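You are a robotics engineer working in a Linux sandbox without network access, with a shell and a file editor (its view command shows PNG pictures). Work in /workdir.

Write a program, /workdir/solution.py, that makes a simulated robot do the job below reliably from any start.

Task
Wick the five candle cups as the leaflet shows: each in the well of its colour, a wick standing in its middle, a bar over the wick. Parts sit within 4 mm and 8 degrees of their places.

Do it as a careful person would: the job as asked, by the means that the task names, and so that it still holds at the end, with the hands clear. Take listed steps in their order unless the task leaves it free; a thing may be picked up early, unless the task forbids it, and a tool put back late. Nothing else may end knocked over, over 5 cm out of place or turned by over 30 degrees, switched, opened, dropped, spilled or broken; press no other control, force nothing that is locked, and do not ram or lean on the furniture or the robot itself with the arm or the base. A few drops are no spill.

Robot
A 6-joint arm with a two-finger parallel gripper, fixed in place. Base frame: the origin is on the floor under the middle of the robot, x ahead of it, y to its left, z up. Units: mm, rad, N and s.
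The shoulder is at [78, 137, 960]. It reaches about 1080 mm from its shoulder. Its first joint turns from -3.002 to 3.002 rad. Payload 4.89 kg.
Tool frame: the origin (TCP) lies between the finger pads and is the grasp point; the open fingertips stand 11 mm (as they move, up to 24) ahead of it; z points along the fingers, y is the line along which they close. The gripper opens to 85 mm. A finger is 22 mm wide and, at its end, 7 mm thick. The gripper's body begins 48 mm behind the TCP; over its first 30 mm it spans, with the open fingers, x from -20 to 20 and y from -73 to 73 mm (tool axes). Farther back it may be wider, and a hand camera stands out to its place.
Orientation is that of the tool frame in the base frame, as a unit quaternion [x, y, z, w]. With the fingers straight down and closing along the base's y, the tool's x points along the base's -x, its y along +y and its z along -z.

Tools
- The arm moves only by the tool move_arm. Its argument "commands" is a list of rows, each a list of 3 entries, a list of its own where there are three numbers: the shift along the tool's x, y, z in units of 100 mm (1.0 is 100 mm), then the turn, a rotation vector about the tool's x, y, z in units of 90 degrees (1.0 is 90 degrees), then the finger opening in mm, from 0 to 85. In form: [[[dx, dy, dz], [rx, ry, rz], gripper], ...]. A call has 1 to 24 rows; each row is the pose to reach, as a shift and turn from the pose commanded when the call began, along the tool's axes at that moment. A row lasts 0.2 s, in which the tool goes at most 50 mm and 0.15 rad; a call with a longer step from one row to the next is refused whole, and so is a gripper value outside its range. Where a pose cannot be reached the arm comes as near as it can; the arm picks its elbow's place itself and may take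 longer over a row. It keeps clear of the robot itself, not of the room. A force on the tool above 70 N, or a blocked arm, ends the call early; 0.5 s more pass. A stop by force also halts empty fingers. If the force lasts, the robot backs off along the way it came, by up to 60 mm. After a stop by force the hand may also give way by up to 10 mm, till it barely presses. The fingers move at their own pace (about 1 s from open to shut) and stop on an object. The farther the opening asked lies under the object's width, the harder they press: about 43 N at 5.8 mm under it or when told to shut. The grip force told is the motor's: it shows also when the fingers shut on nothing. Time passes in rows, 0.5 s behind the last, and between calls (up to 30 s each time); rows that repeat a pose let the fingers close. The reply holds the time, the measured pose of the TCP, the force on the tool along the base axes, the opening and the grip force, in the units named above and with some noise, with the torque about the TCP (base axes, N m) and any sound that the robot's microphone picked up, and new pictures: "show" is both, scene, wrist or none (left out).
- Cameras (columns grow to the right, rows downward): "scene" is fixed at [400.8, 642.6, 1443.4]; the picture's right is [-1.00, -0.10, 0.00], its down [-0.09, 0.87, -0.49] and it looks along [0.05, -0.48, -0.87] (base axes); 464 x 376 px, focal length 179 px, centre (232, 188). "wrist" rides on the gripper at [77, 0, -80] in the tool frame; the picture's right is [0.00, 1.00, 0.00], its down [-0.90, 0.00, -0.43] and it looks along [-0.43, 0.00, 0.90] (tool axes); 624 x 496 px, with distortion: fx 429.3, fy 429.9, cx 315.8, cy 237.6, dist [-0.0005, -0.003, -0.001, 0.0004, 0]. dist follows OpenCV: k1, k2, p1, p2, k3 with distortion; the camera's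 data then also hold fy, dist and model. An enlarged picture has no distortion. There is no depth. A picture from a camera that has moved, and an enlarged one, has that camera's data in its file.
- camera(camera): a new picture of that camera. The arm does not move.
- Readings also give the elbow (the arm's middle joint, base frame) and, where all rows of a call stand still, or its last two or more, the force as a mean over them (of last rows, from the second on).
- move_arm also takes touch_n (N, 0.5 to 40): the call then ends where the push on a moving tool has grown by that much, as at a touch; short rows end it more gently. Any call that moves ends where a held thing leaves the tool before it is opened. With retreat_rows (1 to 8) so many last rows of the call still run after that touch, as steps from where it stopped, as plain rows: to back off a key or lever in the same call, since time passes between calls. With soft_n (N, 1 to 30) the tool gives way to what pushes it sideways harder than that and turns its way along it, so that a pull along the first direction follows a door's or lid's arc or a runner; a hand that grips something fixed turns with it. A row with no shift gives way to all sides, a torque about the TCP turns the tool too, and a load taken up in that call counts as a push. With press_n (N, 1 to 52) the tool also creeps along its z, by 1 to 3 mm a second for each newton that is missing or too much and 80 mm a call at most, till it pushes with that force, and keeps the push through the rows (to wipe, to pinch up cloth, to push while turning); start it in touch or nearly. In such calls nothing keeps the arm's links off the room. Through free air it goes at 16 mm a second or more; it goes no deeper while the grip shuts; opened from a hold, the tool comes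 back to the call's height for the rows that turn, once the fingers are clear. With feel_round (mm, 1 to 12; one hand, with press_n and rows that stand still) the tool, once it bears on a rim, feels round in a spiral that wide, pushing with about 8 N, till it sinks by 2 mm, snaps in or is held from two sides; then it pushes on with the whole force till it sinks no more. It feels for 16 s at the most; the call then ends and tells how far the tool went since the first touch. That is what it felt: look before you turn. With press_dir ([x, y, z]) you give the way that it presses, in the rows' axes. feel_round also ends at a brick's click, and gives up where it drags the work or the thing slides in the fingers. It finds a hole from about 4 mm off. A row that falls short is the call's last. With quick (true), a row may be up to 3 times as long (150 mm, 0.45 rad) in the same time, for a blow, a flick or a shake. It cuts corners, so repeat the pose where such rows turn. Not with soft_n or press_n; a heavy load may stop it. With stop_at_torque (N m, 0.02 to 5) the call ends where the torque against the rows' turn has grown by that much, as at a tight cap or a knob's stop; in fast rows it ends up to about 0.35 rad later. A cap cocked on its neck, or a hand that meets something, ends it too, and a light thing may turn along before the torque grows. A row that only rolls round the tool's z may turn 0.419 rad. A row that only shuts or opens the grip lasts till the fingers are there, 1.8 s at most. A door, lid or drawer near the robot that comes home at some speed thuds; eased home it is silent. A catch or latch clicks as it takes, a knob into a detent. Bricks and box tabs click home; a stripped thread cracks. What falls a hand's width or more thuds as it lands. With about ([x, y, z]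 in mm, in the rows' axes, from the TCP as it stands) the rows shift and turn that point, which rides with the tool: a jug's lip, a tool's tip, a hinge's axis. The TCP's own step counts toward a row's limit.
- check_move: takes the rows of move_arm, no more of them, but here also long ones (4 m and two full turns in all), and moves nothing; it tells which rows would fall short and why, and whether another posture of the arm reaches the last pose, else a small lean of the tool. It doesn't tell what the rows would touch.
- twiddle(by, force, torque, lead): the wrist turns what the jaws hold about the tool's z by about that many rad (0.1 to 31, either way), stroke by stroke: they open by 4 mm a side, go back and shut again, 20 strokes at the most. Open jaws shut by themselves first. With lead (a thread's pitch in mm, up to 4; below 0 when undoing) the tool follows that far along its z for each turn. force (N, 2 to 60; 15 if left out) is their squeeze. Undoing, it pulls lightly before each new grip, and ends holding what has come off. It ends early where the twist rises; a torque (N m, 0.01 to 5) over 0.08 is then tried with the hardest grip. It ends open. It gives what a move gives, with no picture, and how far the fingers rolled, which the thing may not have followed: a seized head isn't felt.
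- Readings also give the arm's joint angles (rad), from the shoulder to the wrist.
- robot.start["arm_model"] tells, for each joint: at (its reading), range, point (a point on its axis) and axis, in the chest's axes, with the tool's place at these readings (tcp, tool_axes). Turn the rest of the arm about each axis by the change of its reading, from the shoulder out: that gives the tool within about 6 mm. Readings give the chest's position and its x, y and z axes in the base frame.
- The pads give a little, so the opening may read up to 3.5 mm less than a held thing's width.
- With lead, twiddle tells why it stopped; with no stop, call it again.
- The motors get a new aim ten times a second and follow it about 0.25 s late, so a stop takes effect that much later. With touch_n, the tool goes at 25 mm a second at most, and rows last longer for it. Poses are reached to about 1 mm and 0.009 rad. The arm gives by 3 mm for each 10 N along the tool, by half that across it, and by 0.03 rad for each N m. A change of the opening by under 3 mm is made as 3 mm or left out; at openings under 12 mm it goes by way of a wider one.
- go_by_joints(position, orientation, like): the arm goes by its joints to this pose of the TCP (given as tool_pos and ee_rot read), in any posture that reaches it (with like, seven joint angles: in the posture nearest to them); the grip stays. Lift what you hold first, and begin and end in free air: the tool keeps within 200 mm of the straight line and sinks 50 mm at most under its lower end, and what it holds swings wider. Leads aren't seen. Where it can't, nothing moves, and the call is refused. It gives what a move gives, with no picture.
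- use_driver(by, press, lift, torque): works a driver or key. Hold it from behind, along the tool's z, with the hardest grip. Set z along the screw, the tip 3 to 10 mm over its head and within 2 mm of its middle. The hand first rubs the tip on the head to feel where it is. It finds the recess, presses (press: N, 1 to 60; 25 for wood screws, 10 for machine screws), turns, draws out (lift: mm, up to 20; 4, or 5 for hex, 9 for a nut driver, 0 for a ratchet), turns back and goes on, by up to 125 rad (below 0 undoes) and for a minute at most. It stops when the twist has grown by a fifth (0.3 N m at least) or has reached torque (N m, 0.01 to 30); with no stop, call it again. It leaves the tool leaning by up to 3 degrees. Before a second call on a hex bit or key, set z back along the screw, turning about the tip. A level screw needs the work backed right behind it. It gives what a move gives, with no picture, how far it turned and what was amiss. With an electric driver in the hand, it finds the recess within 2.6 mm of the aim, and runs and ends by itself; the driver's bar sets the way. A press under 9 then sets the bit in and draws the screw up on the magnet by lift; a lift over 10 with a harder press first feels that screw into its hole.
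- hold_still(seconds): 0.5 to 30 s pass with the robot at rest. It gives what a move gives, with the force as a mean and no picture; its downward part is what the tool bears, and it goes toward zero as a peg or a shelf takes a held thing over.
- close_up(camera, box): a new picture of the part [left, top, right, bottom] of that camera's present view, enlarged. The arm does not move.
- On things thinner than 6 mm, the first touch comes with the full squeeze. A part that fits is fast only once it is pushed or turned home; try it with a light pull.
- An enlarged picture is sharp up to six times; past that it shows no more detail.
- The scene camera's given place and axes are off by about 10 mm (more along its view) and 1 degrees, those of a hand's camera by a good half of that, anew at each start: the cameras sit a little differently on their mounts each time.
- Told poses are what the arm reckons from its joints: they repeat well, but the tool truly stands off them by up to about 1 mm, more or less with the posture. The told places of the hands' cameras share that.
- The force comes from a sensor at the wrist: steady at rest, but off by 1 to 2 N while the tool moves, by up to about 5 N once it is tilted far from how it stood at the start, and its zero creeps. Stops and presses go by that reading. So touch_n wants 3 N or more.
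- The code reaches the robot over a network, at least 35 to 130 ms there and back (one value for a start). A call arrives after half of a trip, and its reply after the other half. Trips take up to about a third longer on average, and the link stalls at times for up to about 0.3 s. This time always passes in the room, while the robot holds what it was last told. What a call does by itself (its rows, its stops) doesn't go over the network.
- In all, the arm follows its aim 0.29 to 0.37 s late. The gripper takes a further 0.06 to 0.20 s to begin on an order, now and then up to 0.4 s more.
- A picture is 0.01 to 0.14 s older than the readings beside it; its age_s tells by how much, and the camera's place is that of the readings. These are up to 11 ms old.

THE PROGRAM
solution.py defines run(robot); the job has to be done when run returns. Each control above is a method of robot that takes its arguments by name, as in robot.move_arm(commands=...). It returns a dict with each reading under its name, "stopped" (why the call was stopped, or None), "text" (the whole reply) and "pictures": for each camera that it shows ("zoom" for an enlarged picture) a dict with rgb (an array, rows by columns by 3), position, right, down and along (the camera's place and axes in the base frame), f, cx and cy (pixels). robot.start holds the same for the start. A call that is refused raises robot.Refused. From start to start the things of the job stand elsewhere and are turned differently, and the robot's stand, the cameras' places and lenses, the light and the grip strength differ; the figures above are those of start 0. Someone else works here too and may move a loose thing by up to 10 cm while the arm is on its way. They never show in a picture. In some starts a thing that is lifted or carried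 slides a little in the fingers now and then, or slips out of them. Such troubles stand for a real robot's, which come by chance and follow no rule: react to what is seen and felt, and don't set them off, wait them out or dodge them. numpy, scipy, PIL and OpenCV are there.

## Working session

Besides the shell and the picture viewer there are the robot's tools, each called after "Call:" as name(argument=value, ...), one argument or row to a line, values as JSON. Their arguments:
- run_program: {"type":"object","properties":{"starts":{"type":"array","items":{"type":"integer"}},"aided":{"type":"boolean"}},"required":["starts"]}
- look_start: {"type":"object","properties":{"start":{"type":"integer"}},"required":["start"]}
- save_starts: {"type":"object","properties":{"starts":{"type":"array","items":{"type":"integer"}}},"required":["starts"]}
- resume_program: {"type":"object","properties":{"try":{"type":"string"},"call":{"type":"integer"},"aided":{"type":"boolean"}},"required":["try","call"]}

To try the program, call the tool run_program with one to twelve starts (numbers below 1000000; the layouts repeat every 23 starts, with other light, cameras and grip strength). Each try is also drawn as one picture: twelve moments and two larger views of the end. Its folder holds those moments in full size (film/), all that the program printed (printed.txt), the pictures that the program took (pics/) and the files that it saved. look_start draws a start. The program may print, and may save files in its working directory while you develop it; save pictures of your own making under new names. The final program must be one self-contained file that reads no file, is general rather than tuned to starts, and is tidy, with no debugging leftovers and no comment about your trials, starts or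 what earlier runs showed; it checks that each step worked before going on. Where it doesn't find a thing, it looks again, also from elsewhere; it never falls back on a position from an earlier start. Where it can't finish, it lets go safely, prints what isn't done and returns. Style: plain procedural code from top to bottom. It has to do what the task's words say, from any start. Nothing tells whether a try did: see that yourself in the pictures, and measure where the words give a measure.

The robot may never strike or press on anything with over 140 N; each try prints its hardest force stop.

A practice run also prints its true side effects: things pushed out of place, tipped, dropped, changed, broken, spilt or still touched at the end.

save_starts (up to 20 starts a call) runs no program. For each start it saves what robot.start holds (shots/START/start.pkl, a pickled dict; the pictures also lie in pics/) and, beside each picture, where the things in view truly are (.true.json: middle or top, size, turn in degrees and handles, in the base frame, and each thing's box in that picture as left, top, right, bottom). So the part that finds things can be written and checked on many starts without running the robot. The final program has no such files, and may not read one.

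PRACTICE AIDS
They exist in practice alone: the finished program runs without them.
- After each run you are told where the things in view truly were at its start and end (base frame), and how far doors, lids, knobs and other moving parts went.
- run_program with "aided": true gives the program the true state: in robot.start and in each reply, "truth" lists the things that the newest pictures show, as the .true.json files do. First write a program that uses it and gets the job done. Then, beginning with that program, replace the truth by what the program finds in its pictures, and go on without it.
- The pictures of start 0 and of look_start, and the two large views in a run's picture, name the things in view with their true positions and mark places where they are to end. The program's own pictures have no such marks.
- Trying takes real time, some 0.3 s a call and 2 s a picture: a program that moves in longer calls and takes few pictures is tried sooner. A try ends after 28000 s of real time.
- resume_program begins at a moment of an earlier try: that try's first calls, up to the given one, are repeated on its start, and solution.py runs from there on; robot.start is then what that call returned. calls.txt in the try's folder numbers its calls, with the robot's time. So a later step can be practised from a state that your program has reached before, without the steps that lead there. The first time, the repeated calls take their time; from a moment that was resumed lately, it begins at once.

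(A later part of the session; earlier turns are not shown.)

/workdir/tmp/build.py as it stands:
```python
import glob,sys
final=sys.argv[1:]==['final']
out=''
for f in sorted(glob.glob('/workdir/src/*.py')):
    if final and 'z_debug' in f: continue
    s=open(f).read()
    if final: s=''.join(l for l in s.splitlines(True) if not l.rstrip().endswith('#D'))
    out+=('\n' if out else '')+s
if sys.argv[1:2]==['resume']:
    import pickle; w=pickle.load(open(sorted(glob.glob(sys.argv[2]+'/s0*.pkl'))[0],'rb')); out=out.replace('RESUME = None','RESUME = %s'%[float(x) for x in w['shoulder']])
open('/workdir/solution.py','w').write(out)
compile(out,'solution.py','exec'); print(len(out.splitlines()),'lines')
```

```bash
cd /workdir && cp -r src tmp/src_v6 && python tmp/build.py && cat src/a_shapes.py src/b_vision.py
```

```text
1883 lines
"""Wick five candle cups: cups into the wells of their colours, then wicks, then bars.

Lengths are in mm. A pose is a 4 x 4 matrix in the base frame. A part's own frame lies at its
middle, with z pointing up when it stands as it should.
"""
import itertools
from functools import lru_cache
from types import SimpleNamespace as Record

import cv2
import numpy as np
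from numpy.linalg import inv, norm
from scipy.spatial.transform import Rotation

X, Y, Z = np.eye(3)

CAMERA_PLACE = (77, 0, -80)
CAMERA_AXES = np.array([(0, 1, 0), (-0.9028, 0, -0.43), (-0.43, 0, 0.9028)]).T

# The jig's and the board's frames lie in their top faces, with x along their length.
JIG_SIZE = (370, 96, 25)
WELLS = np.array([(72.0 * k, 8, 0) for k in range(-2, 3)])
ALL_WELLS = range(len(WELLS))
LABELS = np.array([(72.0 * k, -34, 0.5) for k in range(-2, 3)])
WELL_DEPTH = 12
CUP_FLOOR = 6.5
BOARD_SIZE = (860, 300, 9)
RAILS = [(x, 35, 6) for x in (233, 267, 333, 367)]
RAIL_SIZE = (6, 140, 12)
# The leaflet's frame lies in the middle of its lower edge; the sheet leans back from there.
LEAFLET_SIZE = (420, 326)
LEAFLET_LEAN = 36
KINDS = ("cup", "wick", "bar")
HALF_HEIGHT = {"cup": 27.5, "wick": 40, "bar": 6}
ROD_RADIUS = 1.75
BAR_PROFILE = [(33, 6), (-33, 6), (-33, -6), (-28.7, -6), (-27, -2), (27, -2), (28.7, -6), (33, -6)]


# ---------------------------------------------------------------- poses

def frame(rotation=np.eye(3), position=(0, 0, 0)):
    pose = np.eye(4)
    pose[:3, :3], pose[:3, 3] = rotation, position
    return pose


def shift(*offset):
    return frame(position=offset)


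def turn(axis, degrees):
    return frame(Rotation.from_rotvec(np.radians(degrees) * np.asarray(axis)).as_matrix())


def twist(vector):
    return frame(Rotation.from_rotvec(vector[3:]).as_matrix(), vector[:3])


def twist_of(pose):
    return np.r_[pose[:3, 3], Rotation.from_matrix(pose[:3, :3]).as_rotvec()]


def carry(pose, points):
    return np.asarray(points) @ pose[:3, :3].T + pose[:3, 3]


def unit(vector):
    return vector / (norm(vector, axis=-1, keepdims=True) + 1e-12)


def angle(a, b):
    return np.degrees(np.arccos(np.clip(unit(a) @ unit(b), -1, 1)))


def heading(vector):
    return np.degrees(np.arctan2(vector[1], vector[0]))


def distance(a, b):
    return norm(a[:3, 3] - b[:3, 3])


def level_distance(a, b):
    return norm(a[:2, 3] - b[:2, 3])


def about_axis(position, axis):
    """Pose of a round part with this axis; its y is level."""
    return shift(*position) @ turn(Z, heading(axis)) @ turn(Y, angle(axis, Z))


def tipped(wick, degrees, yaw=0):
    """A wick's pose, tipped about its tab toward this heading in its own frame."""
    return wick @ shift(0, 0, -40) @ turn(Z, yaw) @ turn(Y, degrees) @ turn(Z, -yaw) @ shift(0, 0, 40)


def grid(*axes):
    return np.array(list(itertools.product(*axes)), float)


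def span(half, step):
    return np.arange(-half, half + 0.01, step)


# ---------------------------------------------------------------- outlines
# An outline's row holds a point, the edge's direction and the normals of the two faces there.

def line(a, b, normal, other=None, step=4.0):
    a, b = np.array(a, float), np.array(b, float)
    count = max(2, int(norm(b - a) / step))
    along = (np.arange(count)[:, None] + 0.5) / count
    rest = np.r_[unit(b - a), normal, normal if other is None else other]
    return np.c_[a + along * (b - a), np.tile(rest, (count, 1))]


def ring(centre, radius, count, up=0, out=0):
    """A circle between a face looking up (1) or down (-1) and one looking out (1) or in (-1)."""
    turns = 2 * np.pi * np.arange(count) / count
    spokes = np.c_[np.cos(turns), np.sin(turns), np.zeros(count)]
    return np.c_[centre + radius * spokes, np.cross(Z, spokes),
                 np.tile(up * Z, (count, 1)), out * spokes]


def rectangle(centre, length, width, step):
    corners = centre + np.array([(1, 1, 0), (-1, 1, 0), (-1, -1, 0), (1, -1, 0)]) * (length / 2, width / 2, 0)
    return np.vstack([line(corners[k - 1], corners[k], Z, step=step) for k in range(4)])


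def bar_edges():
    corners = np.array([(x, 0, z) for x, z in BAR_PROFILE])
    normals = unit(np.cross(Y, np.roll(corners, 1, axis=0) - corners)) * -1
    edges = [ring(6 * Z, 2.75, 12, up=1), ring(-2 * Z, 5, 12, up=-1)]
    for k, corner in enumerate(corners):
        edges += [line(corners[k - 1] + side, corner + side, normals[k], side, step=6)
                  for side in (8 * Y, -8 * Y)]
        if corner[2] != -2:
            edges.append(line(corner - 8 * Y, corner + 8 * Y, normals[k], normals[(k + 1) % 8], step=2.5))
    return np.vstack(edges)


def leaflet_edges():
    sheet = turn(X, 90 - LEAFLET_LEAN)
    edges = rectangle(Y * LEAFLET_SIZE[1] / 2, *LEAFLET_SIZE, 8)
    return carry(sheet, edges.reshape(-1, 4, 3)).reshape(edges.shape)


def finger_edges():
    """The light strips and the pads' rims of the fully open fingers, in the tool's frame."""
    ends = [((11, 44.15, -24), (11, 44.15, 4)), ((11, 49.25, -24), (11, 49.25, 4)),
            ((11, 44.7, -26.2), (11, 48.6, -26.2)), ((9.7, 44.2, 9.7), (9.7, 48, 9.7)),
            ((-11, 42.6, -20), (-11, 42.6, 4)), ((-6, 42.6, 11), (6, 42.6, 11))]
    return np.vstack([line(a * side, b * side, X, step=norm(a - b) / 8)
                      for a, b in np.array(ends) for side in ((1, 1, 1), (1, -1, 1))])


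EDGES = {
    "jig": np.vstack([rectangle(np.zeros(3), *JIG_SIZE[:2], 8)]
                     + [rectangle(label, 60, 20, 6) for label in LABELS]
                     + [ring(well, 26.65, 24, up=1) for well in WELLS]),
    "board": np.vstack([rectangle(np.zeros(3), *BOARD_SIZE[:2], 12)]
                       + [rectangle(rail + 6 * Z, *RAIL_SIZE[:2], 16) for rail in RAILS]),
    "leaflet": leaflet_edges(),
    "fingers": finger_edges(),
    "cup": np.vstack([ring(26.9 * Z, 25.7, 36, up=1, out=1), ring(-26.9 * Z, 25.7, 36, up=-1, out=1)]),
    "wick": np.vstack([ring(-39.5 * Z, 9.9, 20, up=up) for up in (1, -1)]),
    "bar": bar_edges(),
}
CUP_LIP = ring(26.9 * Z, 22.5, 36, out=1)
CUP_LINING = ring(22.5 * Z, 22.4, 36, out=-1)


def outline(kind, eye):
    """The edges that show from the point eye, in the thing's own frame."""
    edges = [EDGES[kind]]
    if kind in ("cup", "wick"):
        radius, low, high = (26, -25, 25) if kind == "cup" else (ROD_RADIUS, -33, 38)
        toward = unit(eye * (1, 1, 0))
        side = np.cross(Z, toward)
        sine = radius / max(norm(eye[:2]), radius)
        if sine < 0.9:
            for sign in (1, -1):
                foot = radius * (sine * toward + sign * np.sqrt(1 - sine ** 2) * side)
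                edges.append(line(foot + low * Z, foot + high * Z, unit(eye)))
        if kind == "cup" and eye[2] > 40:
            edges += [CUP_LIP, CUP_LINING]
        if kind == "wick":
            end = 38.6 * Z + 1.4 * np.cross(unit(eye - 40 * Z), side)
            edges.append(line(end - 0.4 * side, end + 0.4 * side, unit(eye), step=0.2))
    edges = np.vstack(edges)
    sight = eye - edges[:, :3]
    return edges[((sight * edges[:, 6:9]).sum(1) > 0) | ((sight * edges[:, 9:]).sum(1) > 0)]


def fingertip(gap):
    """How far the fingertips stand ahead of the TCP at this opening."""
    return np.interp(gap, (0, 16, 35, 52, 66, 85), (23.8, 24.1, 22.9, 20.5, 17.2, 11))


def finger_boxes(gap):
    """Lowest and highest corners of boxes around the finger on the tool's +y side."""
    half, tip = gap / 2, fingertip(gap)
    return [((-11, half, tip - 38), (11, half + 7, tip)),
            ((-7.5, half + 7, tip - 38), (7.5, half + 13, tip - 9)),
            ((-14, half + 1, tip - 62), (14, half + 19, tip - 36)),
            ((-20, half + 12, tip - 85), (20, half + 31 + 0.2 * (85 - gap), tip - 44))]


def extent(kind, pose):
    """The lowest and the highest level of a part."""
    heights = carry(pose, np.vstack([EDGES[kind][:, :3], HALF_HEIGHT[kind] * Z]))[:, 2]
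    return heights.min(), heights.max()


# ---------------------------------------------------------------- solids

def solid(pose, half, radius=0.0, wall=0.0, margin=1.5, comfort=8.0):
    """A box, widened by a radius around its z; with a wall's thickness, only its sides.

    The hand has to stay `margin` away from it, and would rather stay `comfort` farther.
    """
    return Record(inverse=inv(pose), half=np.array(half, float), radius=radius, wall=wall,
                  margin=margin, comfort=comfort)


def gap_to(body, points):
    """How far these points lie outside a solid."""
    beyond = abs(carry(body.inverse, points)) - body.half
    x, y, z = beyond[..., 0], beyond[..., 1], beyond[..., 2]
    side = np.hypot(np.maximum(x, 0), np.maximum(y, 0)) + np.minimum(np.maximum(x, y), 0) - body.radius
    if body.wall:
        side = abs(side + body.wall / 2) - body.wall / 2
    return np.hypot(np.maximum(side, 0), np.maximum(z, 0)) + np.minimum(np.maximum(side, z), 0)


def part_solids(kind, pose):
    if kind == "cup":
        return [solid(pose, (0, 0, 27.5), 26, wall=3.7), solid(pose @ shift(0, 0, -25), (0, 0, 2.5), 26)]
    if kind == "wick":
        return [solid(pose, (0, 0, 40), ROD_RADIUS, margin=6), solid(pose @ shift(0, 0, -39), (0, 0, 1), 10)]
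    return [solid(pose @ shift(0, 0, 2), (33, 8, 4))]


def surroundings(world):
    """The leaflet behind the board, the wall with what hangs on it, and the tray beside the board."""
    half = np.array((LEAFLET_SIZE[0] / 2 + 5, 30, LEAFLET_SIZE[1] / 2))
    return [solid(world.leaflet @ turn(X, -LEAFLET_LEAN) @ shift(0, *half[1:]), half, margin=18),
            solid(world.board @ shift(0, 420, 0), (2000, 100, 2000), margin=20),
            solid(world.board @ shift(-620, -180, 0), (150, 260, 102), margin=12)]


def among(part, parts):
    return any(part is other for other in parts)


def obstacles(world, *ignored):
    """The solids of everything that stands on the table, but for the ignored parts."""
    bodies = [solid(world.jig @ shift(0, 0, -JIG_SIZE[2] / 2), np.array(JIG_SIZE) / 2)]
    bodies += [solid(world.board @ shift(*rail), np.array(RAIL_SIZE) / 2, margin=1, comfort=4)
               for rail in RAILS]
    for part in world.parts:
        if not among(part, ignored):
            bodies += part_solids(part.kind, part.pose)
    return bodies + surroundings(world)


def close_to(bodies, point, radius):
    return [body for body in bodies if gap_to(body, point) < radius]


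def ground(world, points):
    """The height of the table, the board or the jig under these points."""
    points = np.asarray(points, float)
    heights = np.full(points.shape[:-1], world.board[2, 3] - BOARD_SIZE[2])
    for pose, size in ((world.board, BOARD_SIZE), (world.jig, JIG_SIZE)):
        inside = (abs(carry(inv(pose), points)[..., :2]) < np.array(size[:2]) / 2).all(-1)
        heights = np.where(inside, pose[2, 3], heights)
    return heights

# ---------------------------------------------------------------- pictures

def told_place(reply):
    """The camera's told place in the tool's frame; differences within the readings' noise don't count."""
    place = Rotation.from_quat(reply["ee_rot"]).inv().apply(
        np.subtract(reply["pictures"]["wrist"]["position"], reply["tool_pos"]))
    return np.where(abs(place - CAMERA_PLACE) < (1.3, 1.3, 0.6), CAMERA_PLACE, place)


def make_view(picture, gap, mount, place=CAMERA_PLACE):
    """An undistorted picture with its edge strengths and the camera's corrected pose."""
    lens = np.array([[picture["f"], 0, picture["cx"]],
                     [0, picture.get("fy", picture["f"]), picture["cy"]], [0, 0, 1]])
    rgb = cv2.undistort(picture["rgb"], lens, np.array(picture.get("dist", np.zeros(5))))
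    smooth = cv2.GaussianBlur(rgb.astype(np.float32), (0, 0), 0.7)
    gx, gy = cv2.Sobel(smooth, -1, 1, 0) / 8, cv2.Sobel(smooth, -1, 0, 1) / 8
    axes = Rotation.from_matrix(np.c_[picture["right"], picture["down"], picture["along"]])
    told = frame(axes.as_matrix(), picture["position"])
    view = Record(lens=lens, rgb=np.uint8(smooth + 0.5), gap=gap, told=told, spread={}, screens=[],
                  tool=told @ inv(frame(CAMERA_AXES, place)),
                  tensor=np.dstack([(gx * gx).sum(2), (gx * gy).sum(2), (gy * gy).sum(2)]))
    set_mount(view, mount)
    return view


def set_mount(view, mount):
    """Correct the camera's pose and mark the pixels that the fingers leave free."""
    view.camera = view.told @ mount
    view.free = np.zeros(view.rgb.shape[:2], np.uint8)
    view.free[4:-4, 4:-4] = 1
    for (low, high), side in itertools.product(finger_boxes(view.gap), (1, -1)):
        corners = project(view, carry(view.tool, grid(*zip(low, high)) * (1, side, 1)))
        cv2.fillConvexPoly(view.free, cv2.convexHull(corners.astype(np.int32)), 0)
    view.free = cv2.erode(view.free, np.ones((5, 5), np.uint8))


def project(view, points):
    rays = (points - view.camera[:3, 3]) @ (view.camera[:3, :3] @ view.lens.T)
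    return rays[..., :2] / np.maximum(rays[..., 2:], 1)


def on_level(view, pixels, height):
    """Where the rays through these pixels meet the level plane at this height."""
    rays = np.c_[pixels, np.ones(len(pixels))] @ inv(view.lens).T @ view.camera[:3, :3].T
    return view.camera[:3, 3] + rays * (height - view.camera[2, 3]) / np.minimum(rays[:, 2:], -0.05)


def sample(image, pixels, mode=cv2.INTER_LINEAR):
    maps = np.atleast_2d(pixels[..., 0]), np.atleast_2d(pixels[..., 1])
    values = cv2.remap(image, maps[0].astype(np.float32), maps[1].astype(np.float32), mode)
    return values.reshape(pixels.shape[:-1] + image.shape[2:])


def in_sight(view, points):
    return sample(view.free, project(view, points), cv2.INTER_NEAREST) > 0


def hue_and_saturation(rgb):
    hsv = cv2.cvtColor(np.float32(rgb).reshape(-1, 1, 3), cv2.COLOR_RGB2HSV).reshape(np.shape(rgb))
    return hsv[..., 0], hsv[..., 1]


def hue_gap(a, b):
    return abs((a - b + 180) % 360 - 180)


def colour_at(views, points):
    """The median colour of those of the points that the views show."""
    seen = np.vstack([sample(view.rgb, project(view, points))[in_sight(view, points) & unscreened(view, points)]
                      for view in views])
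    return np.median(seen, axis=0) if len(seen) else np.zeros(3)


# ---------------------------------------------------------------- fitting outlines to pictures

LOOSE = (10, 10, 10, 0.5, 0.5, 0.5)
FLAT = (20, 20, 0.01, 1e-5, 1e-5, 0.5)
TIED = (1, 1, 0.05, 0.003, 0.003, 0.003)
SIGHT_STEPS = np.r_[3:110:3, 120:260:20]
LEAST_SHARE = {"cup": 0.25, "wick": 0.25, "bar": 0.42, "jig": 0.1, "board": 0.1, "leaflet": 0.1}


def screened(views, bodies, point, radius=45):
    """The views, with those solids noted in them that may hide what lies around a point."""
    copies = []
    for view in views:
        sight = point + SIGHT_STEPS[:, None] * unit(view.camera[:3, 3] - point)
        screens = [body for body in bodies if gap_to(body, sight).min() < radius]
        copies.append(Record(**{**vars(view), "screens": screens}))
    return copies


def unscreened(view, points):
    sights = points[:, None] + SIGHT_STEPS[:, None] * unit(view.camera[:3, 3] - points)[:, None]
    return np.all([np.ones(len(points))] + [gap_to(body, sights).min(1) > 0.3 for body in view.screens], axis=0)


def drawn(view, kind, pose):
    """The outline's points that no solid hides, their pixels and normals, and the count of all."""
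    edges = outline(kind, carry(inv(pose), view.camera[:3, 3]))
    total = len(edges)
    if view.screens:
        edges = edges[unscreened(view, carry(pose, edges[:, :3]))]
    points = carry(pose, edges[:, :3])
    pixels = project(view, points)
    along = unit(project(view, points + 0.1 * edges[:, 3:6] @ pose[:3, :3].T) - pixels)
    return points, pixels, along[:, ::-1] * (-1, 1), total


def strength(tensor, normal):
    """How much steeper the picture is across a line with this normal than along it."""
    nx, ny = normal[..., 0], normal[..., 1]
    across = tensor[..., 0] * nx * nx + 2 * tensor[..., 1] * nx * ny + tensor[..., 2] * ny * ny
    along = tensor[..., 0] + tensor[..., 2] - across
    return np.maximum(np.sqrt(np.maximum(across, 0)) - np.sqrt(np.maximum(along, 0)), 0)


def evidence(steepness):
    return steepness ** 2 / (steepness ** 2 + 16)


def match(view, kind, pose, reach):
    """For each outline point in sight: the picture's edge within reach (pixels) across it."""
    points, pixels, normals, total = drawn(view, kind, pose)
    if kind != "fingers" and len(points):
        keep = in_sight(view, points)
        points, pixels, normals = points[keep], pixels[keep], normals[keep]
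    if len(points) < 6:
        return None
    steps = span(reach + 0.5, 0.5)
    tensor = sample(view.tensor, pixels[:, None] + steps[:, None] * normals[:, None], cv2.INTER_CUBIC)
    profile = strength(tensor, normals[:, None])
    before, here, after = profile[:, :-2], profile[:, 1:-1], profile[:, 2:]
    merit = (here >= before) * (here > after) * evidence(here) * here ** 0.25
    best = np.arange(len(points)), np.argmax(merit * np.exp(-(steps[1:-1] / reach) ** 2), axis=1)
    bend = np.minimum(before[best] - 2 * here[best] + after[best], -1e-6)
    offset = steps[1:-1][best[1]] + np.clip(0.25 * (before[best] - after[best]) / bend, -0.25, 0.25)
    weight, leeway = evidence(here[best]) * (merit[best] > 0), max(0.9, 190 / distance(view.camera, pose))
    return Record(points=points, pixels=pixels, normals=normals, offset=offset, weight=weight,
                  support=weight * np.exp(-0.5 * (offset / leeway) ** 2), share=len(points) / total)


def equations(view, found, reach, about):
    """Weighted rows that tell how a twist in the frame `about` moves the outline onto the edges."""
    rays = (found.points - view.camera[:3, 3]) @ view.camera[:3, :3]
    slope = found.normals * np.diag(view.lens)[:2] / rays[:, 2:]
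    pull = np.c_[slope, -(slope * rays[:, :2]).sum(1) / rays[:, 2]] @ view.camera[:3, :3].T @ about[:3, :3]
    weight = np.sqrt(found.weight / (1 + (3 * found.offset / reach) ** 2))
    rows = np.c_[pull, np.cross(carry(inv(about), found.points), pull)]
    return rows * weight[:, None], found.offset * weight


def fit(views, kind, pose, reaches=(5, 5, 4, 3, 2, 2), slack=LOOSE):
    """Draw a pose onto the pictures' edges; slack (mm and rad, base axes) ties it to where it began."""
    prior = pose
    stiffness = np.diag(1 / np.array(slack)) @ np.kron(np.eye(2), pose[:3, :3])
    for reach in reaches:
        rows, sides = [stiffness], [stiffness @ twist_of(inv(pose) @ prior)]
        for view in views:
            found = match(view, kind, pose, reach)
            if found:
                row, side = equations(view, found, reach, pose)
                rows.append(row)
                sides.append(side)
        pose = pose @ twist(np.linalg.lstsq(np.vstack(rows), np.concatenate(sides), rcond=None)[0])
    return pose


def agreement(view, kind, pose):
    """The part of the outline that lies on edges of the picture; None if too little is in sight."""
    found = match(view, kind, pose, 3)
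    return found.support.mean() if found and found.share >= LEAST_SHARE[kind] else None


def score(views, kind, pose, least=1):
    """The mean agreement of the views, without the worst third, in which the thing may be hidden."""
    marks = sorted((m for m in (agreement(view, kind, pose) for view in views) if m is not None),
                   reverse=True)
    return np.mean(marks[:len(marks) - len(marks) // 3]) if len(marks) >= least else 0.0


def coarse_tensor(view, blur):
    """Edge directions with evened-out strength, spread by so many pixels."""
    if blur not in view.spread:
        view.spread.clear()
        power = view.tensor[..., :1] + view.tensor[..., 2:]
        even = view.tensor / (power + 30)
        ridge = np.dstack([even[..., 0] - even[..., 2], 2 * even[..., 1]])
        view.spread[blur] = cv2.GaussianBlur(ridge, (0, 0), blur) * (0.5 + 0.5 * blur)
    return view.spread[blur]


def sweep(views, kind, pose, offsets, blur):
    """The best of many shifts (base axes) of a pose, with a rough mark for it."""
    total, count = np.zeros(len(offsets)), np.full(len(offsets), 20.0)
    for view in views:
        points, _, normals, _ = drawn(view, kind, pose)
        if len(points) == 0:
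            continue
        doubled = np.c_[normals[:, 0] ** 2 - normals[:, 1] ** 2, 2 * normals[:, 0] * normals[:, 1]]
        for batch in np.array_split(np.arange(len(offsets)), len(offsets) // 300 + 1):
            pixels = project(view, points + offsets[batch, None])
            marks = np.clip(np.einsum("ijk,jk->ij", sample(coarse_tensor(view, blur), pixels), doubled), 0, 1)
            free = np.ones_like(marks) if kind == "fingers" else sample(view.free, pixels, cv2.INTER_NEAREST)
            total[batch] += (marks * free).sum(1)
            count[batch] += free.sum(1)
    best = np.argmax(total / count)
    return shift(*offsets[best]) @ pose, total[best] / count[best]


def best_fit(views, kind, guesses, offsets, blur, tries=3, least=1, slack=LOOSE):
    """Sweep every guess, fit the most promising ones, and give the best pose with its score."""
    swept = sorted((sweep(views, kind, guess, offsets, blur) for guess in guesses),
                   key=lambda pair: -pair[1])
    reaches = (2 * blur + 2, 2 * blur + 1, 4, 3, 3, 2, 2)
    poses = [fit(views, kind, pose, reaches, slack=slack) for pose, _ in swept[:tries]]
    return max(((pose, score(views, kind, pose, least)) for pose in poses), key=lambda pair: pair[1])


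# ---------------------------------------------------------------- the jig, the camera's mount, the board

def spot_jig(view):
    """A rough pose of the jig from its row of coloured labels, or None."""
    hue, saturation = hue_and_saturation(view.rgb)
    blobs = []
    for low, high in ((44, 70), (80, 170), (190, 245), (250, 310), (315, 368)):
        mask = (hue_gap(hue, (low + high) / 2) < (high - low) / 2) & (saturation > 0.22) & (view.free > 0)
        mask = cv2.morphologyEx(np.uint8(mask), cv2.MORPH_OPEN, np.ones((7, 7), np.uint8))
        _, _, stats, centres = cv2.connectedComponentsWithStats(mask)
        blobs += [(low, centre) for centre, area in zip(centres[1:], stats[1:, 4]) if 200 < area < 6000]
    eye, guesses = view.camera[:3, 3], []
    spots = [(colour, on_level(view, [centre], eye[2] - 1)[0] - eye) for colour, centre in blobs]
    for (colour, a), (other, b) in itertools.permutations(spots, 2):
        drop = 72 / norm(b - a)
        if colour == other or not 250 < drop < 650:
            continue
        for k in range(4):
            guess = shift(*(eye + drop * a)) @ turn(Z, heading(b - a)) @ shift(*-LABELS[k])
            near = {c for c, spot in spots
                    if norm(carry(guess, LABELS) - eye - drop * spot, axis=1).min() < 12}
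            if len(near) >= 3:
                guesses.append(guess)
    if not guesses:
        return None
    offsets = grid(span(6, 3), span(6, 3), span(12, 6))
    pose, mark = best_fit([view], "jig", guesses, offsets, 3, tries=5, slack=(20, 20, 20, 0.02, 0.02, 0.5))
    return pose if mark > 0.4 else None


def centre_on_fingers(views):
    """A shift of the camera's mount that lets the open fingers' outline fall on them."""
    riding = [Record(**{**vars(view), "camera": inv(view.tool) @ view.told}) for view in views[:5]]
    axes, pose = riding[0].camera[:3, :3], np.eye(4)
    for offsets, blur in ((grid(span(14, 1), span(14, 1), span(32, 2)), 2.5),
                          (grid(span(2, 0.4), span(2, 0.4), span(4, 0.8)), 1)):
        pose, _ = sweep(riding, "fingers", pose, offsets @ axes.T, blur)
    return shift(*(-pose[:3, 3] @ axes))


def calibrate(views, jig):
    """The camera's true pose relative to its told one, from the fingers and the jig, and the jig."""
    mount = centre_on_fingers(views)
    for view in views:
        set_mount(view, mount)
    jig, _ = sweep(views, "jig", jig, grid(span(12, 3), span(12, 3), span(24, 3)), 4)
    for reach in (10, 10, 8, 6, 4, 3, 3, 2, 2, 2):
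        rows, sides = [np.diag([0.01] * 3 + [1] * 3 + [0.05] * 3 + [20] * 3)], [np.zeros(12)]
        for view in views:
            found = match(view, "jig", jig, reach)
            if found:
                row, side = equations(view, found, reach, jig)
                rows.append(np.c_[row, -equations(view, found, reach, view.camera)[0]])
                sides.append(side)
            row, side = equations(view, match(view, "fingers", view.tool, 3), 3, view.camera)
            rows.append(np.c_[0 * row, -row])
            sides.append(side)
        step = np.linalg.lstsq(np.vstack(rows), np.concatenate(sides), rcond=None)[0]
        jig, mount = jig @ twist(step[:6]), mount @ twist(step[6:])
        for view in views:
            set_mount(view, mount)
    return mount, shift(*jig[:3, 3]) @ turn(Z, heading(jig[:3, 0]))


def facing_robot(jig):
    """The jig's frame, turned so that its y points away from the robot."""
    return jig if jig[:2, 1] @ jig[:2, 3] > 0 else jig @ turn(Z, 180)


def find_board(views, jig):
    guesses = [facing_robot(jig) @ shift(0, -100, -JIG_SIZE[2]) @ turn(Z, yaw) for yaw in span(8, 2)]
    pose, _ = best_fit(views, "board", guesses, grid(span(120, 8), span(120, 8), [0]), 4, slack=FLAT)
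    return shift(*pose[:3, 3]) @ turn(Z, heading(pose[:3, 0]))


def behind(board):
    """The middle of the strip along the board's far edge, where the leaflet is looked for."""
    return board @ shift(0, BOARD_SIZE[1] / 2 + 15, 5 - BOARD_SIZE[2])


def find_leaflet(views, board):
    guesses = [behind(board) @ turn(Z, yaw) for yaw in span(10, 2)]
    offsets = grid(span(200, 8), span(40, 8), [0]) @ board[:3, :3].T
    return best_fit(views, "leaflet", guesses, offsets, 4, slack=FLAT)[0]


def label_colours(views, jig):
    patch = grid(span(20, 10), span(5, 5), [0])
    return np.array([colour_at(views, carry(jig, label + patch)) for label in LABELS])
```

```bash
cd /workdir && cat src/c_find.py src/d_motion.py
```

```text
# ---------------------------------------------------------------- finding the parts

MAP_STEP = 1.5
ACCEPT = {"cup": 0.45, "wick": 0.5, "bar": 0.5}
LEAST_PROOF = {"wick": 0.38, "bar": 0.45}


def ground_map(world):
    """A grid of points on the ground, over the board and the table around it."""
    x, y = np.meshgrid(span(570, MAP_STEP), np.arange(-390, 280, MAP_STEP))
    points = carry(world.board, np.dstack([x, y, 0 * x]))
    points[..., 2] = ground(world, points)
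    return points


def open_ground(world, points):
    """Which points of a map are taken up neither by the surroundings nor by a known part."""
    bodies = surroundings(world) + [solid(part.pose, (0, 0, 45), 26) for part in world.parts if part.kind == "cup"]
    return np.all([gap_to(body, points) > body.margin for body in bodies], axis=0)


def map_of(views, points, layer):
    """The mean of layer(view, pixels) over the views that show each point of a grid."""
    total, count = 0, 0
    for view in views:
        pixels = project(view, points)
        free = sample(view.free, pixels, cv2.INTER_NEAREST)[..., None]
        total, count = total + np.atleast_3d(layer(view, pixels)) * free, count + free
    return np.float32(total / np.maximum(count, 1.3))


def peaks(values, count, least, spacing):
    rows, columns = np.nonzero((values >= cv2.dilate(values, np.ones((spacing, spacing)))) & (values > least))
    order = np.argsort(-values[rows, columns])[:count]
    return list(zip(rows[order], columns[order]))


def stroke(degrees, length, along=0.0, across=0.0):
    """A filter that averages a map over a line at this heading and offset."""
    kernel = np.zeros((55, 55), np.float32)
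    points = carry(turn(Z, degrees), grid(along + span(length / 2, 0.5), [across], [0]))
    columns, rows = np.int32(np.round(27 + points[:, :2] / MAP_STEP)).T
    np.add.at(kernel, (rows, columns), 1 / len(points))
    return kernel


def has_colour(rgb, label):
    """Where a picture has a label's colour; yellow is judged strictly, to tell it from wood."""
    (hue, saturation), (tint, vivid) = hue_and_saturation(rgb), hue_and_saturation(label)
    leeway, share = (6, 0.8) if 30 < tint < 70 else (20, 0.6)
    return (hue_gap(hue, tint) < leeway) & (saturation > share * vivid)


def cup_colour(world, views, pose):
    """The number of the well whose label has the colour of the cup at this pose, or None."""
    votes = np.zeros(len(world.colours))
    for view in views:
        edges = outline("cup", carry(inv(pose), view.camera[:3, 3]))
        points = carry(pose, edges[np.hypot(edges[:, 0], edges[:, 1]) > 25, :3] * (0.93, 0.93, 0.97))
        seen = sample(view.rgb, project(view, points))[in_sight(view, points) & unscreened(view, points)]
        if len(seen):
            votes += [has_colour(seen, label).mean() / len(views) for label in world.colours]
    return int(np.argmax(votes)) if votes.max() > 0.2 else None


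def is_lining(rgb):
    """Where a picture has the greyish beige of a cup's inside."""
    hue, saturation = hue_and_saturation(rgb)
    return (saturation < 0.12) | ((saturation < 0.42) & (hue_gap(hue, 42) < 25))


def mouth_up(views, pose):
    """The cup's pose, turned over if its coloured base shows where its mouth should be."""
    vote = 0
    for view in views:
        eye = carry(inv(pose), view.camera[:3, 3])
        end = carry(pose, ring(np.sign(eye[2]) * 27.5 * Z, 9, 12)[:, :3])
        if abs(unit(eye)[2]) > 0.3 and (in_sight(view, end) & unscreened(view, end)).all():
            vote += unit(eye)[2] * (is_lining(sample(view.rgb, project(view, end))).mean() - 0.5)
    log('     mouth vote %.2f of %d' % (vote, len(views))) #D
    return pose if vote > -0.1 else pose @ turn(Y, 180)


def cup_seeds(world, views):
    seeds = [part.pose[:3, 3] for part in world.parts if part.kind == "cup"]
    known = len(seeds)
    for view, label in itertools.product(views, world.colours):
        mask = np.uint8(has_colour(view.rgb, label)) & view.free
        mask = cv2.morphologyEx(mask, cv2.MORPH_CLOSE, np.ones((5, 5), np.uint8))
        for contour in cv2.findContours(mask, cv2.RETR_EXTERNAL, cv2.CHAIN_APPROX_SIMPLE)[0]:
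            centre, sides, _ = cv2.minAreaRect(contour)
            spot = on_level(view, [centre], world.board[2, 3] + 33)[0]
            scale = (spot - view.camera[:3, 3]) @ view.camera[:3, 2] / view.lens[0, 0]
            local = carry(inv(world.board), spot)
            if (40 < min(sides) * scale and max(sides) * scale < 125 and abs(local[0]) < 570
                    and -390 < local[1] < 260 and all(norm(spot - seed) > 14 for seed in seeds)):
                seeds.append(spot)
    for seed in seeds[known:]:
        place = shift(seed[0], seed[1], ground(world, seed) + 27)
        guesses = ([place, shift(0, 0, -WELL_DEPTH) @ place]
                   + [shift(0, 0, -3) @ place @ turn(Z, yaw) @ turn(Y, 17) for yaw in range(0, 360, 45)]
                   + [place @ turn(Z, yaw) @ turn(Y, 90) for yaw in range(0, 180, 15)])
        yield guesses, grid(span(15, 3), span(15, 3), [-7, 0, 7])


def wick_seeds(world, views):
    def thin_and_light(view, pixels):
        light = view.rgb.min(axis=2)
        ridge = cv2.morphologyEx(light, cv2.MORPH_TOPHAT, np.ones((11, 11))) / (0.3 * np.float32(light) + 10)
        return sample(cv2.dilate(np.minimum(ridge, 1), np.ones((2, 2))), pixels)

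    points = ground_map(world)
    free = open_ground(world, points)
    levels = [map_of(views, points + height * Z, thin_and_light)[..., 0] for height in (5, 15, 30, 45, 60, 75)]
    for spot in peaks((np.mean(levels[1:], axis=0) + np.min(levels[1:], axis=0)) * free, 12, 0.6, 9):
        yield [shift(*(points[spot] + 40 * Z))], grid(span(4, 1), span(4, 1), [0])
    yaws = np.arange(0, 180, 4)
    lines = np.array([np.uint8(250 * cv2.filter2D(levels[0], -1, stroke(yaw, 70)) + 1) for yaw in yaws])
    standing_out = cv2.GaussianBlur((lines.max(0) - np.median(lines, axis=0)) / 250, (3, 3), 0.4)
    for spot in peaks(standing_out * free, 10, 0.3, 21):
        way = turn(Z, yaws[np.argmax(lines[:, spot[0], spot[1]])] + heading(world.board[:3, 0]))
        place = shift(*(points[spot] + 6 * Z)) @ way
        yield ([shift(0, 0, rise) @ place @ turn(Z, yaw) @ turn(Y, tilt) for yaw in (0, 180)
                for tilt, rise in ((96, 0), (89, 0), (80, 8), (70, 14), (106, 6), (116, 12))],
               grid(span(15, 1.5), span(3, 1), [-3, 0, 3]) @ way[:3, :3].T)
    for cup in [part for part in world.parts if part.kind == "cup"]:
        foot = cup.pose @ shift(0, 0, CUP_FLOOR - 27.5)
        yield ([foot @ shift(0, 0, 40)] + [foot @ turn(Z, yaw) @ turn(Y, tilt) @ shift(0, 0, 40 + tilt / 6)
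                                           for yaw in range(0, 360, 30) for tilt in (8, 18, 28)],
               grid(span(10, 2), span(10, 2), [0]))


def bar_seeds(world, views):
    def edges_and_greyness(view, pixels):
        flat = sample(np.float32(view.rgb), pixels)
        gx, gy = cv2.Sobel(flat, -1, 1, 0) / 8, cv2.Sobel(flat, -1, 0, 1) / 8
        xx, xy, yy = (gx * gx).sum(2), (gx * gy).sum(2), (gy * gy).sum(2)
        grey = flat.min(2) > 0.66 * flat.max(2)
        return np.dstack([(xx - yy) / (xx + yy + 30), 2 * xy / (xx + yy + 30), grey])

    points, yaws = ground_map(world), np.arange(0, 180, 7.5)
    marks = np.zeros((len(yaws),) + points.shape[:2], np.float32)
    for height in (11, 18):
        cosine, sine, grey = cv2.split(map_of(views, points + height * Z, edges_and_greyness))
        for k, yaw in enumerate(yaws):
            across = cosine * np.cos(np.radians(2 * yaw)) + sine * np.sin(np.radians(2 * yaw))
            sides = [cv2.filter2D(np.maximum(-across, 0), -1, stroke(yaw, 60, across=y)) for y in (7, -7)]
            ends = cv2.filter2D(np.maximum(across, 0), -1,
                                stroke(yaw + 90, 10, across=32.5) + stroke(yaw + 90, 10, across=-32.5))
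            inside = cv2.filter2D(grey, -1, stroke(yaw, 60))
            marks[k] = np.maximum(marks[k], (np.minimum(*sides) + 0.3 * ends) * inside ** 2)
    for spot in peaks(marks.max(0) * open_ground(world, points), 22, 0.25, 11):
        way = turn(Z, yaws[np.argmax(marks[:, spot[0], spot[1]])] + heading(world.board[:3, 0]))
        place = shift(*(points[spot] + 8 * Z)) @ way
        yield ([place @ turn(X, roll) for roll in range(0, 360, 30)]
               + [place @ turn(Y, pitch) @ turn(X, roll) for pitch in (11, -11) for roll in (0, 28, -28, 90, -90, 180)],
               grid(span(6, 2), span(6, 2), span(7.5, 2.5)) @ way[:3, :3].T)
    for cup in [part for part in world.parts if part.kind == "cup"]:
        yield ([cup.pose @ shift(0, 0, height) @ turn(Z, yaw) @ turn(X, roll) for yaw in range(0, 180, 10)
                for roll, height in ((0, 30), (0, 33), (90, 35.5), (-90, 35.5), (180, 33.5))],
               grid(span(21, 3), span(21, 3), [0]))


def body_points(kind, pose):
    """Points that lie well inside a part's material."""
    if kind == "cup":
        return carry(pose, np.vstack([ring(height * Z, 24, 12)[:, :3] for height in (-12, 0, 12)]))
    return carry(pose, grid([0], [0], span(36, 4)) if kind == "wick" else grid(span(30, 5), [-4, 4], [3]))


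def in_a_cup(world, kind, pose):
    return kind == "wick" and any(part.kind == "cup" and distance(part.pose, pose) < 33 for part in world.parts)


def is_covered(world, part):
    """Whether a wick has a bar over it, or a cup has a wick or a bar."""
    return any(KINDS.index(other.kind) > KINDS.index(part.kind) and level_distance(other.pose, part.pose) < 20
               and other.pose[2, 3] > part.pose[2, 3] - 10 for other in world.parts)


def is_possible(world, kind, pose):
    """Whether a part could be at this pose: on something, but not inside anything."""
    points = body_points(kind, pose)
    gaps = np.min([gap_to(body, points) for body in obstacles(world)], axis=0)
    heights = points[:, 2] - ground(world, points)
    if in_a_cup(world, kind, pose):
        return True
    sunk = np.mean((gaps < -0.5) | (heights < -0.5))
    return sunk < 0.15 and min(gaps.min(), heights.min()) < (22 if kind == "cup" else 13)


def settled(world, views, kind, pose, mark, least):
    """A fitted pose and its score, made exact if the part is in a seat, stands flat or lies square."""
    place = min((seat(world, kind, well) for well in ALL_WELLS), key=lambda place: distance(place, pose))
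    if distance(place, pose) < 10 and (kind != "cup" or pose[2, 2] > 0):
        tied = best_fit(views, kind, [place], grid(span(2, 1), span(2, 1), [0]), 1.5, least=least, slack=TIED)
        return tied if tied[1] > mark - 0.1 else (pose, mark)
    if kind == "bar":
        roll = (np.degrees(np.arctan2(pose[2, 1], pose[2, 2])) + 45) % 90 - 45
        square, square_mark = best_fit(views, kind, [pose @ turn(X, -roll)], grid(span(3, 1), span(3, 1), [0]), 1.2,
                                       least=least, slack=(2, 2, 0.2, 0.003, 0.003, 0.003))
        return square if abs(roll) < 17 and square_mark > mark - 0.13 else pose, mark
    height = ground(world, pose[:3, 3]) + HALF_HEIGHT[kind]
    if abs(pose[2, 3] - height) < 2.5 and angle(pose[:3, 2], Z) < 2.5:
        pose = shift(*pose[:2, 3], height) @ turn(Z, heading(pose[:3, 0]))
    return pose, mark


def proof(world, view, kind, pose):
    """The shares of a part's ends and of its middle that lie on edges which the jig doesn't account for."""
    found = match(view, kind, pose, 3)
    if not found:
        return 0.0, 0.0
    _, pixels, normals, _ = drawn(view, "jig", world.jig)
    apart = (found.pixels + found.offset[:, None] * found.normals)[:, None] - pixels
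    taken = (abs((apart * normals).sum(2)) < 2) & (norm(apart, axis=2) < 8) & (abs(found.normals @ normals.T) > 0.9)
    support, whole = found.support * ~taken.any(1), outline(kind, carry(inv(pose), view.camera[:3, 3]))[:, :3]
    ends, all_ends = [(abs(points[:, 0]) > 27.5) | (points[:, 2] < -36)
                      for points in (carry(inv(pose), found.points), whole)]
    return support[ends].sum() / max(all_ends.sum(), 1), support[~ends].sum() / max((~all_ends).sum(), 12)


def is_convincing(world, views, kind, pose):
    """Whether a wick or a bar is as pale as they are, and two of the views show most of it.

    Of a wick in a cup only the rod counts.
    """
    colour = colour_at(views, body_points(kind, pose))
    ends, middles = np.array([proof(world, view, kind, pose) for view in views]).T
    proofs, least = (middles, 0.48) if in_a_cup(world, kind, pose) else (np.sqrt(ends * middles), LEAST_PROOF[kind])
    return colour.min() > 0.6 * colour.max() and np.sort(proofs)[-2:].mean() > least


def views_of(views, point, count=5):
    """The nearest views that show a point."""
    showing = [view for view in views if in_sight(view, point[None])[0]]
    return sorted(showing, key=lambda view: norm(view.camera[:3, 3] - point))[:count]


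def forget(world, *parts):
    world.parts = [other for other in world.parts if not among(other, parts)]


def add_parts(world, views, kind):
    """Add the parts of this kind that two of the views show and that aren't known yet."""
    found, bodies = [], obstacles(world)
    for guesses, offsets in {"cup": cup_seeds, "wick": wick_seeds, "bar": bar_seeds}[kind](world, views):
        near = screened(views_of(views, guesses[0][:3, 3]), bodies, guesses[0][:3, 3])
        if len(near) < 2:
            continue
        pose, mark = best_fit(near, kind, guesses, offsets, 2 if kind == "cup" else 1.2, tries=8, least=2)
        colour = cup_colour(world, near, pose) if kind == "cup" else None
        if colour is not None:
            pose = fit(near, kind, mouth_up(near, pose))
            mark = score(near, kind, pose, least=2)
        pose, mark = settled(world, near, kind, pose, mark, least=2)
        if mark > ACCEPT[kind] and (colour is not None if kind == "cup" else is_convincing(world, near, kind, pose)):
            found.append(Record(kind=kind, pose=pose, mark=mark, colour=colour, failures=0, failed_tools=[]))
    for part in sorted(found, key=lambda part: -part.mark):
        same = [other for other in world.parts if other.kind == kind]
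        twins = [other for other in same if kind == "cup" and other.colour == part.colour]
        if (all(distance(part.pose, other.pose) > 13 for other in same) and is_possible(world, kind, part.pose)
                and not any(part.mark < 0.68 or among(twin, found) for twin in twins)):
            forget(world, *twins)
            world.parts.append(part)

# ---------------------------------------------------------------- the arm's reach and the room around the hand

ARM_REACH = 815
ARM_FOLDED = 165
ROLL_LIMIT = 2.9
TRAVEL_HEIGHT = 88


class Trouble(Exception):
    """A step didn't go as expected."""


def wrist_joints(world, position, pointing):
    """The middles of the wrist's three joints for this place and direction of the tool."""
    third = position - 242 * pointing
    x, y, _ = third - world.shoulder
    swing = np.arctan2(y, x) - np.arcsin(min(1, 133.5 / np.hypot(x, y)))
    side = np.array([-np.sin(swing), np.cos(swing), 0])
    second = third - 100 * unit(np.cross(pointing, side))
    return second - 133.5 * side, second, third


def reach_left(world, tool, nearest=-np.inf):
    """How far the wrist is from the end of the arm's reach, and from a least distance to the stand."""
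    wrist = wrist_joints(world, tool[:3, 3], tool[:3, 2])[0] - world.shoulder
    return min(ARM_REACH - norm(wrist), norm(wrist[:2]) - nearest)


def roll_of(world, tool):
    """The angle of the arm's last joint at this pose."""
    _, second, third = wrist_joints(world, tool[:3, 3], tool[:3, 2])
    x, y, _ = (third - second) @ tool[:3, :3]
    return np.arctan2(y, -x)


def rolled(world, position, pointing, roll):
    """The tool's pose with this place, direction and angle of the last joint."""
    _, second, third = wrist_joints(world, position, pointing)
    y = np.cross(third - second, pointing) / 100
    return frame(np.c_[np.cross(y, pointing), y, pointing], position) @ turn(Z, np.degrees(roll))


def pointing_down(yaw, pitch=0):
    return turn(Z, yaw) @ turn(Y, 180 + pitch)


def lean(tool):
    return angle(tool[:3, 2], -Z)


def way_out(tool):
    """The steepest direction in which the hand can leave without brushing what lies between the pads."""
    return unit(Z - tool[2, 1] * tool[:3, 1])


def backed_off(tool, height):
    return shift(*way_out(tool) * height / way_out(tool)[2]) @ tool


@lru_cache(maxsize=None)
def hand_balls(gap):
    """Balls (place in the tool's frame, radius) that make up the fingers, the body and the camera."""
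    def filled(low, high, step, radius):
        points = grid(*[np.linspace(a, b, int(np.ceil((b - a) / step)) + 1) for a, b in zip(low, high)])
        return np.c_[points, np.full(len(points), radius)]

    finger = np.vstack([filled(*box, step, radius)
                        for box, step, radius in zip(finger_boxes(gap), (4, 6, 8, 11), (0, 0, 1, 3))])
    camera = filled((-16, -14, -17), (16, 14, -5), 11, 9)
    camera[:, :3] = carry(frame(CAMERA_AXES, CAMERA_PLACE), camera[:, :3])
    return np.vstack([finger, finger * (1, -1, 1, 1), camera, filled((-16, -40, -80), (16, 40, -54), 11, 6),
                      filled((30, 0, -120), (70, 0, -110), 20, 20), filled((0, 0, -200), (0, 0, -115), 20, 46),
                      filled((-50, -24, -135), (-50, 24, -95), 20, 16)])


def arm_balls(world, tool, gap):
    balls = hand_balls(round(gap))
    first, second, third = wrist_joints(world, tool[:3, 3], tool[:3, 2])
    wrist = np.vstack([third - 30 * tool[:3, 2], np.linspace(third, second, 4), np.linspace(second, first, 5)])
    return np.vstack([carry(tool, balls[:, :3]), wrist]), np.r_[balls[:, 3], np.full(len(wrist), 66)]


def crowding(world, bodies, tool, gap):
    """A cost for how near the hand comes to these solids; infinite if it meets one or the ground."""
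    points, radii = arm_balls(world, tool, gap)
    if (points[:, 2] - radii - ground(world, points)).min() < 0:
        return np.inf
    cost = 0
    for body in bodies:
        if body.margin > 10 or (gap_to(body, points[::7]) - radii[::7]).min() < 50:
            spare = (gap_to(body, points) - radii).min() - body.margin
            if spare < 0:
                return np.inf
            cost = max(cost, max(0, body.comfort - spare) ** 2 / 3)
    return cost


def underside(world, tool):
    """The level of the lowest point of the hand and of what it holds."""
    points, radii = arm_balls(world, tool, world.opening)
    level = (points[:, 2] - radii).min()
    return min(level, extent(world.held.kind, tool @ world.in_hand)[0]) if world.held else level


# ---------------------------------------------------------------- moving

def take_reply(world, reply):
    """Note the readings; with a picture, give its view. The camera's pose is the finer reading."""
    world.reply, world.gap, view = reply, reply["finger_gap"], None
    world.tool = frame(Rotation.from_quat(reply["ee_rot"]).as_matrix(), reply["tool_pos"] + world.offset)
    if "wrist" in (reply.get("pictures") or {}):
        view = make_view(reply["pictures"]["wrist"], world.gap, world.mount, world.camera_place)
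        world.offset = view.tool[:3, 3] - reply["tool_pos"]
        world.tool = view.tool
    return view


def in_steps(start, poses, step):
    """The poses with as many more between them as the limits of a row ask for."""
    path = []
    for pose in poses:
        change = twist_of(inv(start) @ pose)
        count = int(max(norm(change[:3]) / step, norm(change[3:]) / 0.14)) + 1
        path += [start @ twist(change * (k + 1) / count) for k in range(count)]
        start = pose
    return path


def as_commands(world, poses):
    changes = [twist_of(inv(world.tool) @ pose) for pose in poses]
    return [[list(change[:3] / 100), list(change[3:] / (np.pi / 2)), world.opening] for change in changes]


def can_pass(world, poses):
    """Whether the robot says that the arm gets through these poses from where it is."""
    return "would fall short" not in world.robot.check_move(commands=as_commands(world, poses))["text"]


def is_at(world, pose, leeway):
    return distance(world.tool, pose) < leeway and angle(world.tool[:3, 2], pose[:3, 2]) < leeway / 2


def move(world, poses, step=45, picture=False, **options):
    """Go through the poses, until a call is stopped or falls short; gives the view from the end if asked."""
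    view, done = None, 0
    while done < len(poses):
        rows, last = [], world.tool
        while done < len(poses) and len(rows) < 24:
            path = in_steps(last, [poses[done]], step)
            if len(rows) + len(path) <= 24:
                done += 1
            rows += path[:24 - len(rows)]
            last = rows[-1]
        show = {"show": "wrist"} if picture and done == len(poses) else {}
        view = take_reply(world, world.robot.move_arm(commands=as_commands(world, rows), **options, **show))
        if not is_at(world, last, 4.5) and 'touch_n' not in options and not world.reply['stopped']: log('  LAG %.1f %.1f' % (distance(world.tool, last), angle(world.tool[:3, 2], last[:3, 2]))) #D
        if world.reply["stopped"] or not is_at(world, last, 16):
            break
    return view


def move_freely(world, poses, step=45, picture=False):
    """Move where nothing should be met; before a picture, let the arm come to rest."""
    view = move(world, poses + poses[-1:] * (2 if picture else 0), step, picture)
    if world.reply["stopped"]:
        raise Trouble(world.reply["stopped"])
    if not is_at(world, poses[-1], 7):
        raise Trouble("the arm falls short")
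    return view


def feel_down(world, poses, force):
    """Move until something is touched, and tell by how much the last pose's height was missed."""
    move(world, poses, step=20, touch_n=force)
    return world.tool[2, 3] - poses[-1][2, 3]


def set_opening(world, opening):
    world.opening = float(np.clip(opening, 0, 85))
    move(world, [world.tool])


def holds(world, width):
    """Whether the fingers' opening tells of something this wide between them."""
    return max(width - 4.5, 1.5) < world.gap < width + 3


def let_go(world):
    world.held = None
    set_opening(world, world.hold.opening)


def within_reach(world, tool):
    """The pose, drawn toward the robot if it lies at the end of the arm's reach."""
    inward = unit((world.shoulder - tool[:3, 3]) * (1, 1, 0))
    return shift(*1.2 * max(0, 5 - reach_left(world, tool)) * inward) @ tool


def aloft(world, tool, extra=0):
    """The pose, raised if need be until the hand and its load pass over everything on the table."""
    rise = max(0, world.jig[2, 3] + TRAVEL_HEIGHT - underside(world, tool)) + extra
    return within_reach(world, backed_off(tool, rise))


def swing(world, start, end):
    """Poses from one to another, with the last joint turning within its range."""
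    rolls = roll_of(world, start), roll_of(world, end)
    count = int(max(distance(start, end) / 43, abs(rolls[1] - rolls[0]) / 0.125,
                    angle(start[:3, 2], end[:3, 2]) / 7)) + 1
    return [rolled(world, start[:3, 3] * (1 - k) + end[:3, 3] * k, unit(start[:3, 2] * (1 - k) + end[:3, 2] * k),
                   rolls[0] * (1 - k) + rolls[1] * k) for k in np.arange(1, count + 1) / count]


def back_off(world):
    """After a trouble: open the fingers if they have lost their load, and rise; upright, if the wrist is stuck."""
    if world.held and (not holds(world, world.hold.width) or "left the tool" in (world.reply["stopped"] or "")):
        let_go(world)
    clear = aloft(world, world.tool)
    move(world, [clear], step=25)
    if not world.reply["stopped"] and not is_at(world, clear, 7):
        upright = aloft(world, rolled(world, clear[:3, 3], -Z, roll_of(world, clear)))
        move(world, swing(world, world.tool, upright), touch_n=10)


def travel(world, goal):
    """Go up, across and down to a pose, and give the view from there.

    Where the direct way is barred, the hand goes by way of the room before the board.
    """
    start, end = aloft(world, world.tool), aloft(world, goal)
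    middle = carry(world.board, (np.clip(carry(inv(world.board), (start + end)[:3, 3] / 2)[0], -150, 150), -120, 160))
    hub = rolled(world, middle, -Z, (roll_of(world, start) + roll_of(world, end)) / 2)
    for stops in ([start, end], [start, hub, end]):
        path = [aloft(world, pose) for a, b in zip(stops, stops[1:]) for pose in swing(world, a, b)]
        if all(crowding(world, surroundings(world), pose, world.opening) < np.inf for pose in path):
            break
    rise = [start, start] if distance(start, world.tool) > 5 else []
    sink = [end, goal] if distance(end, goal) > 1 else []
    return move_freely(world, rise + path + sink, picture=True)
```

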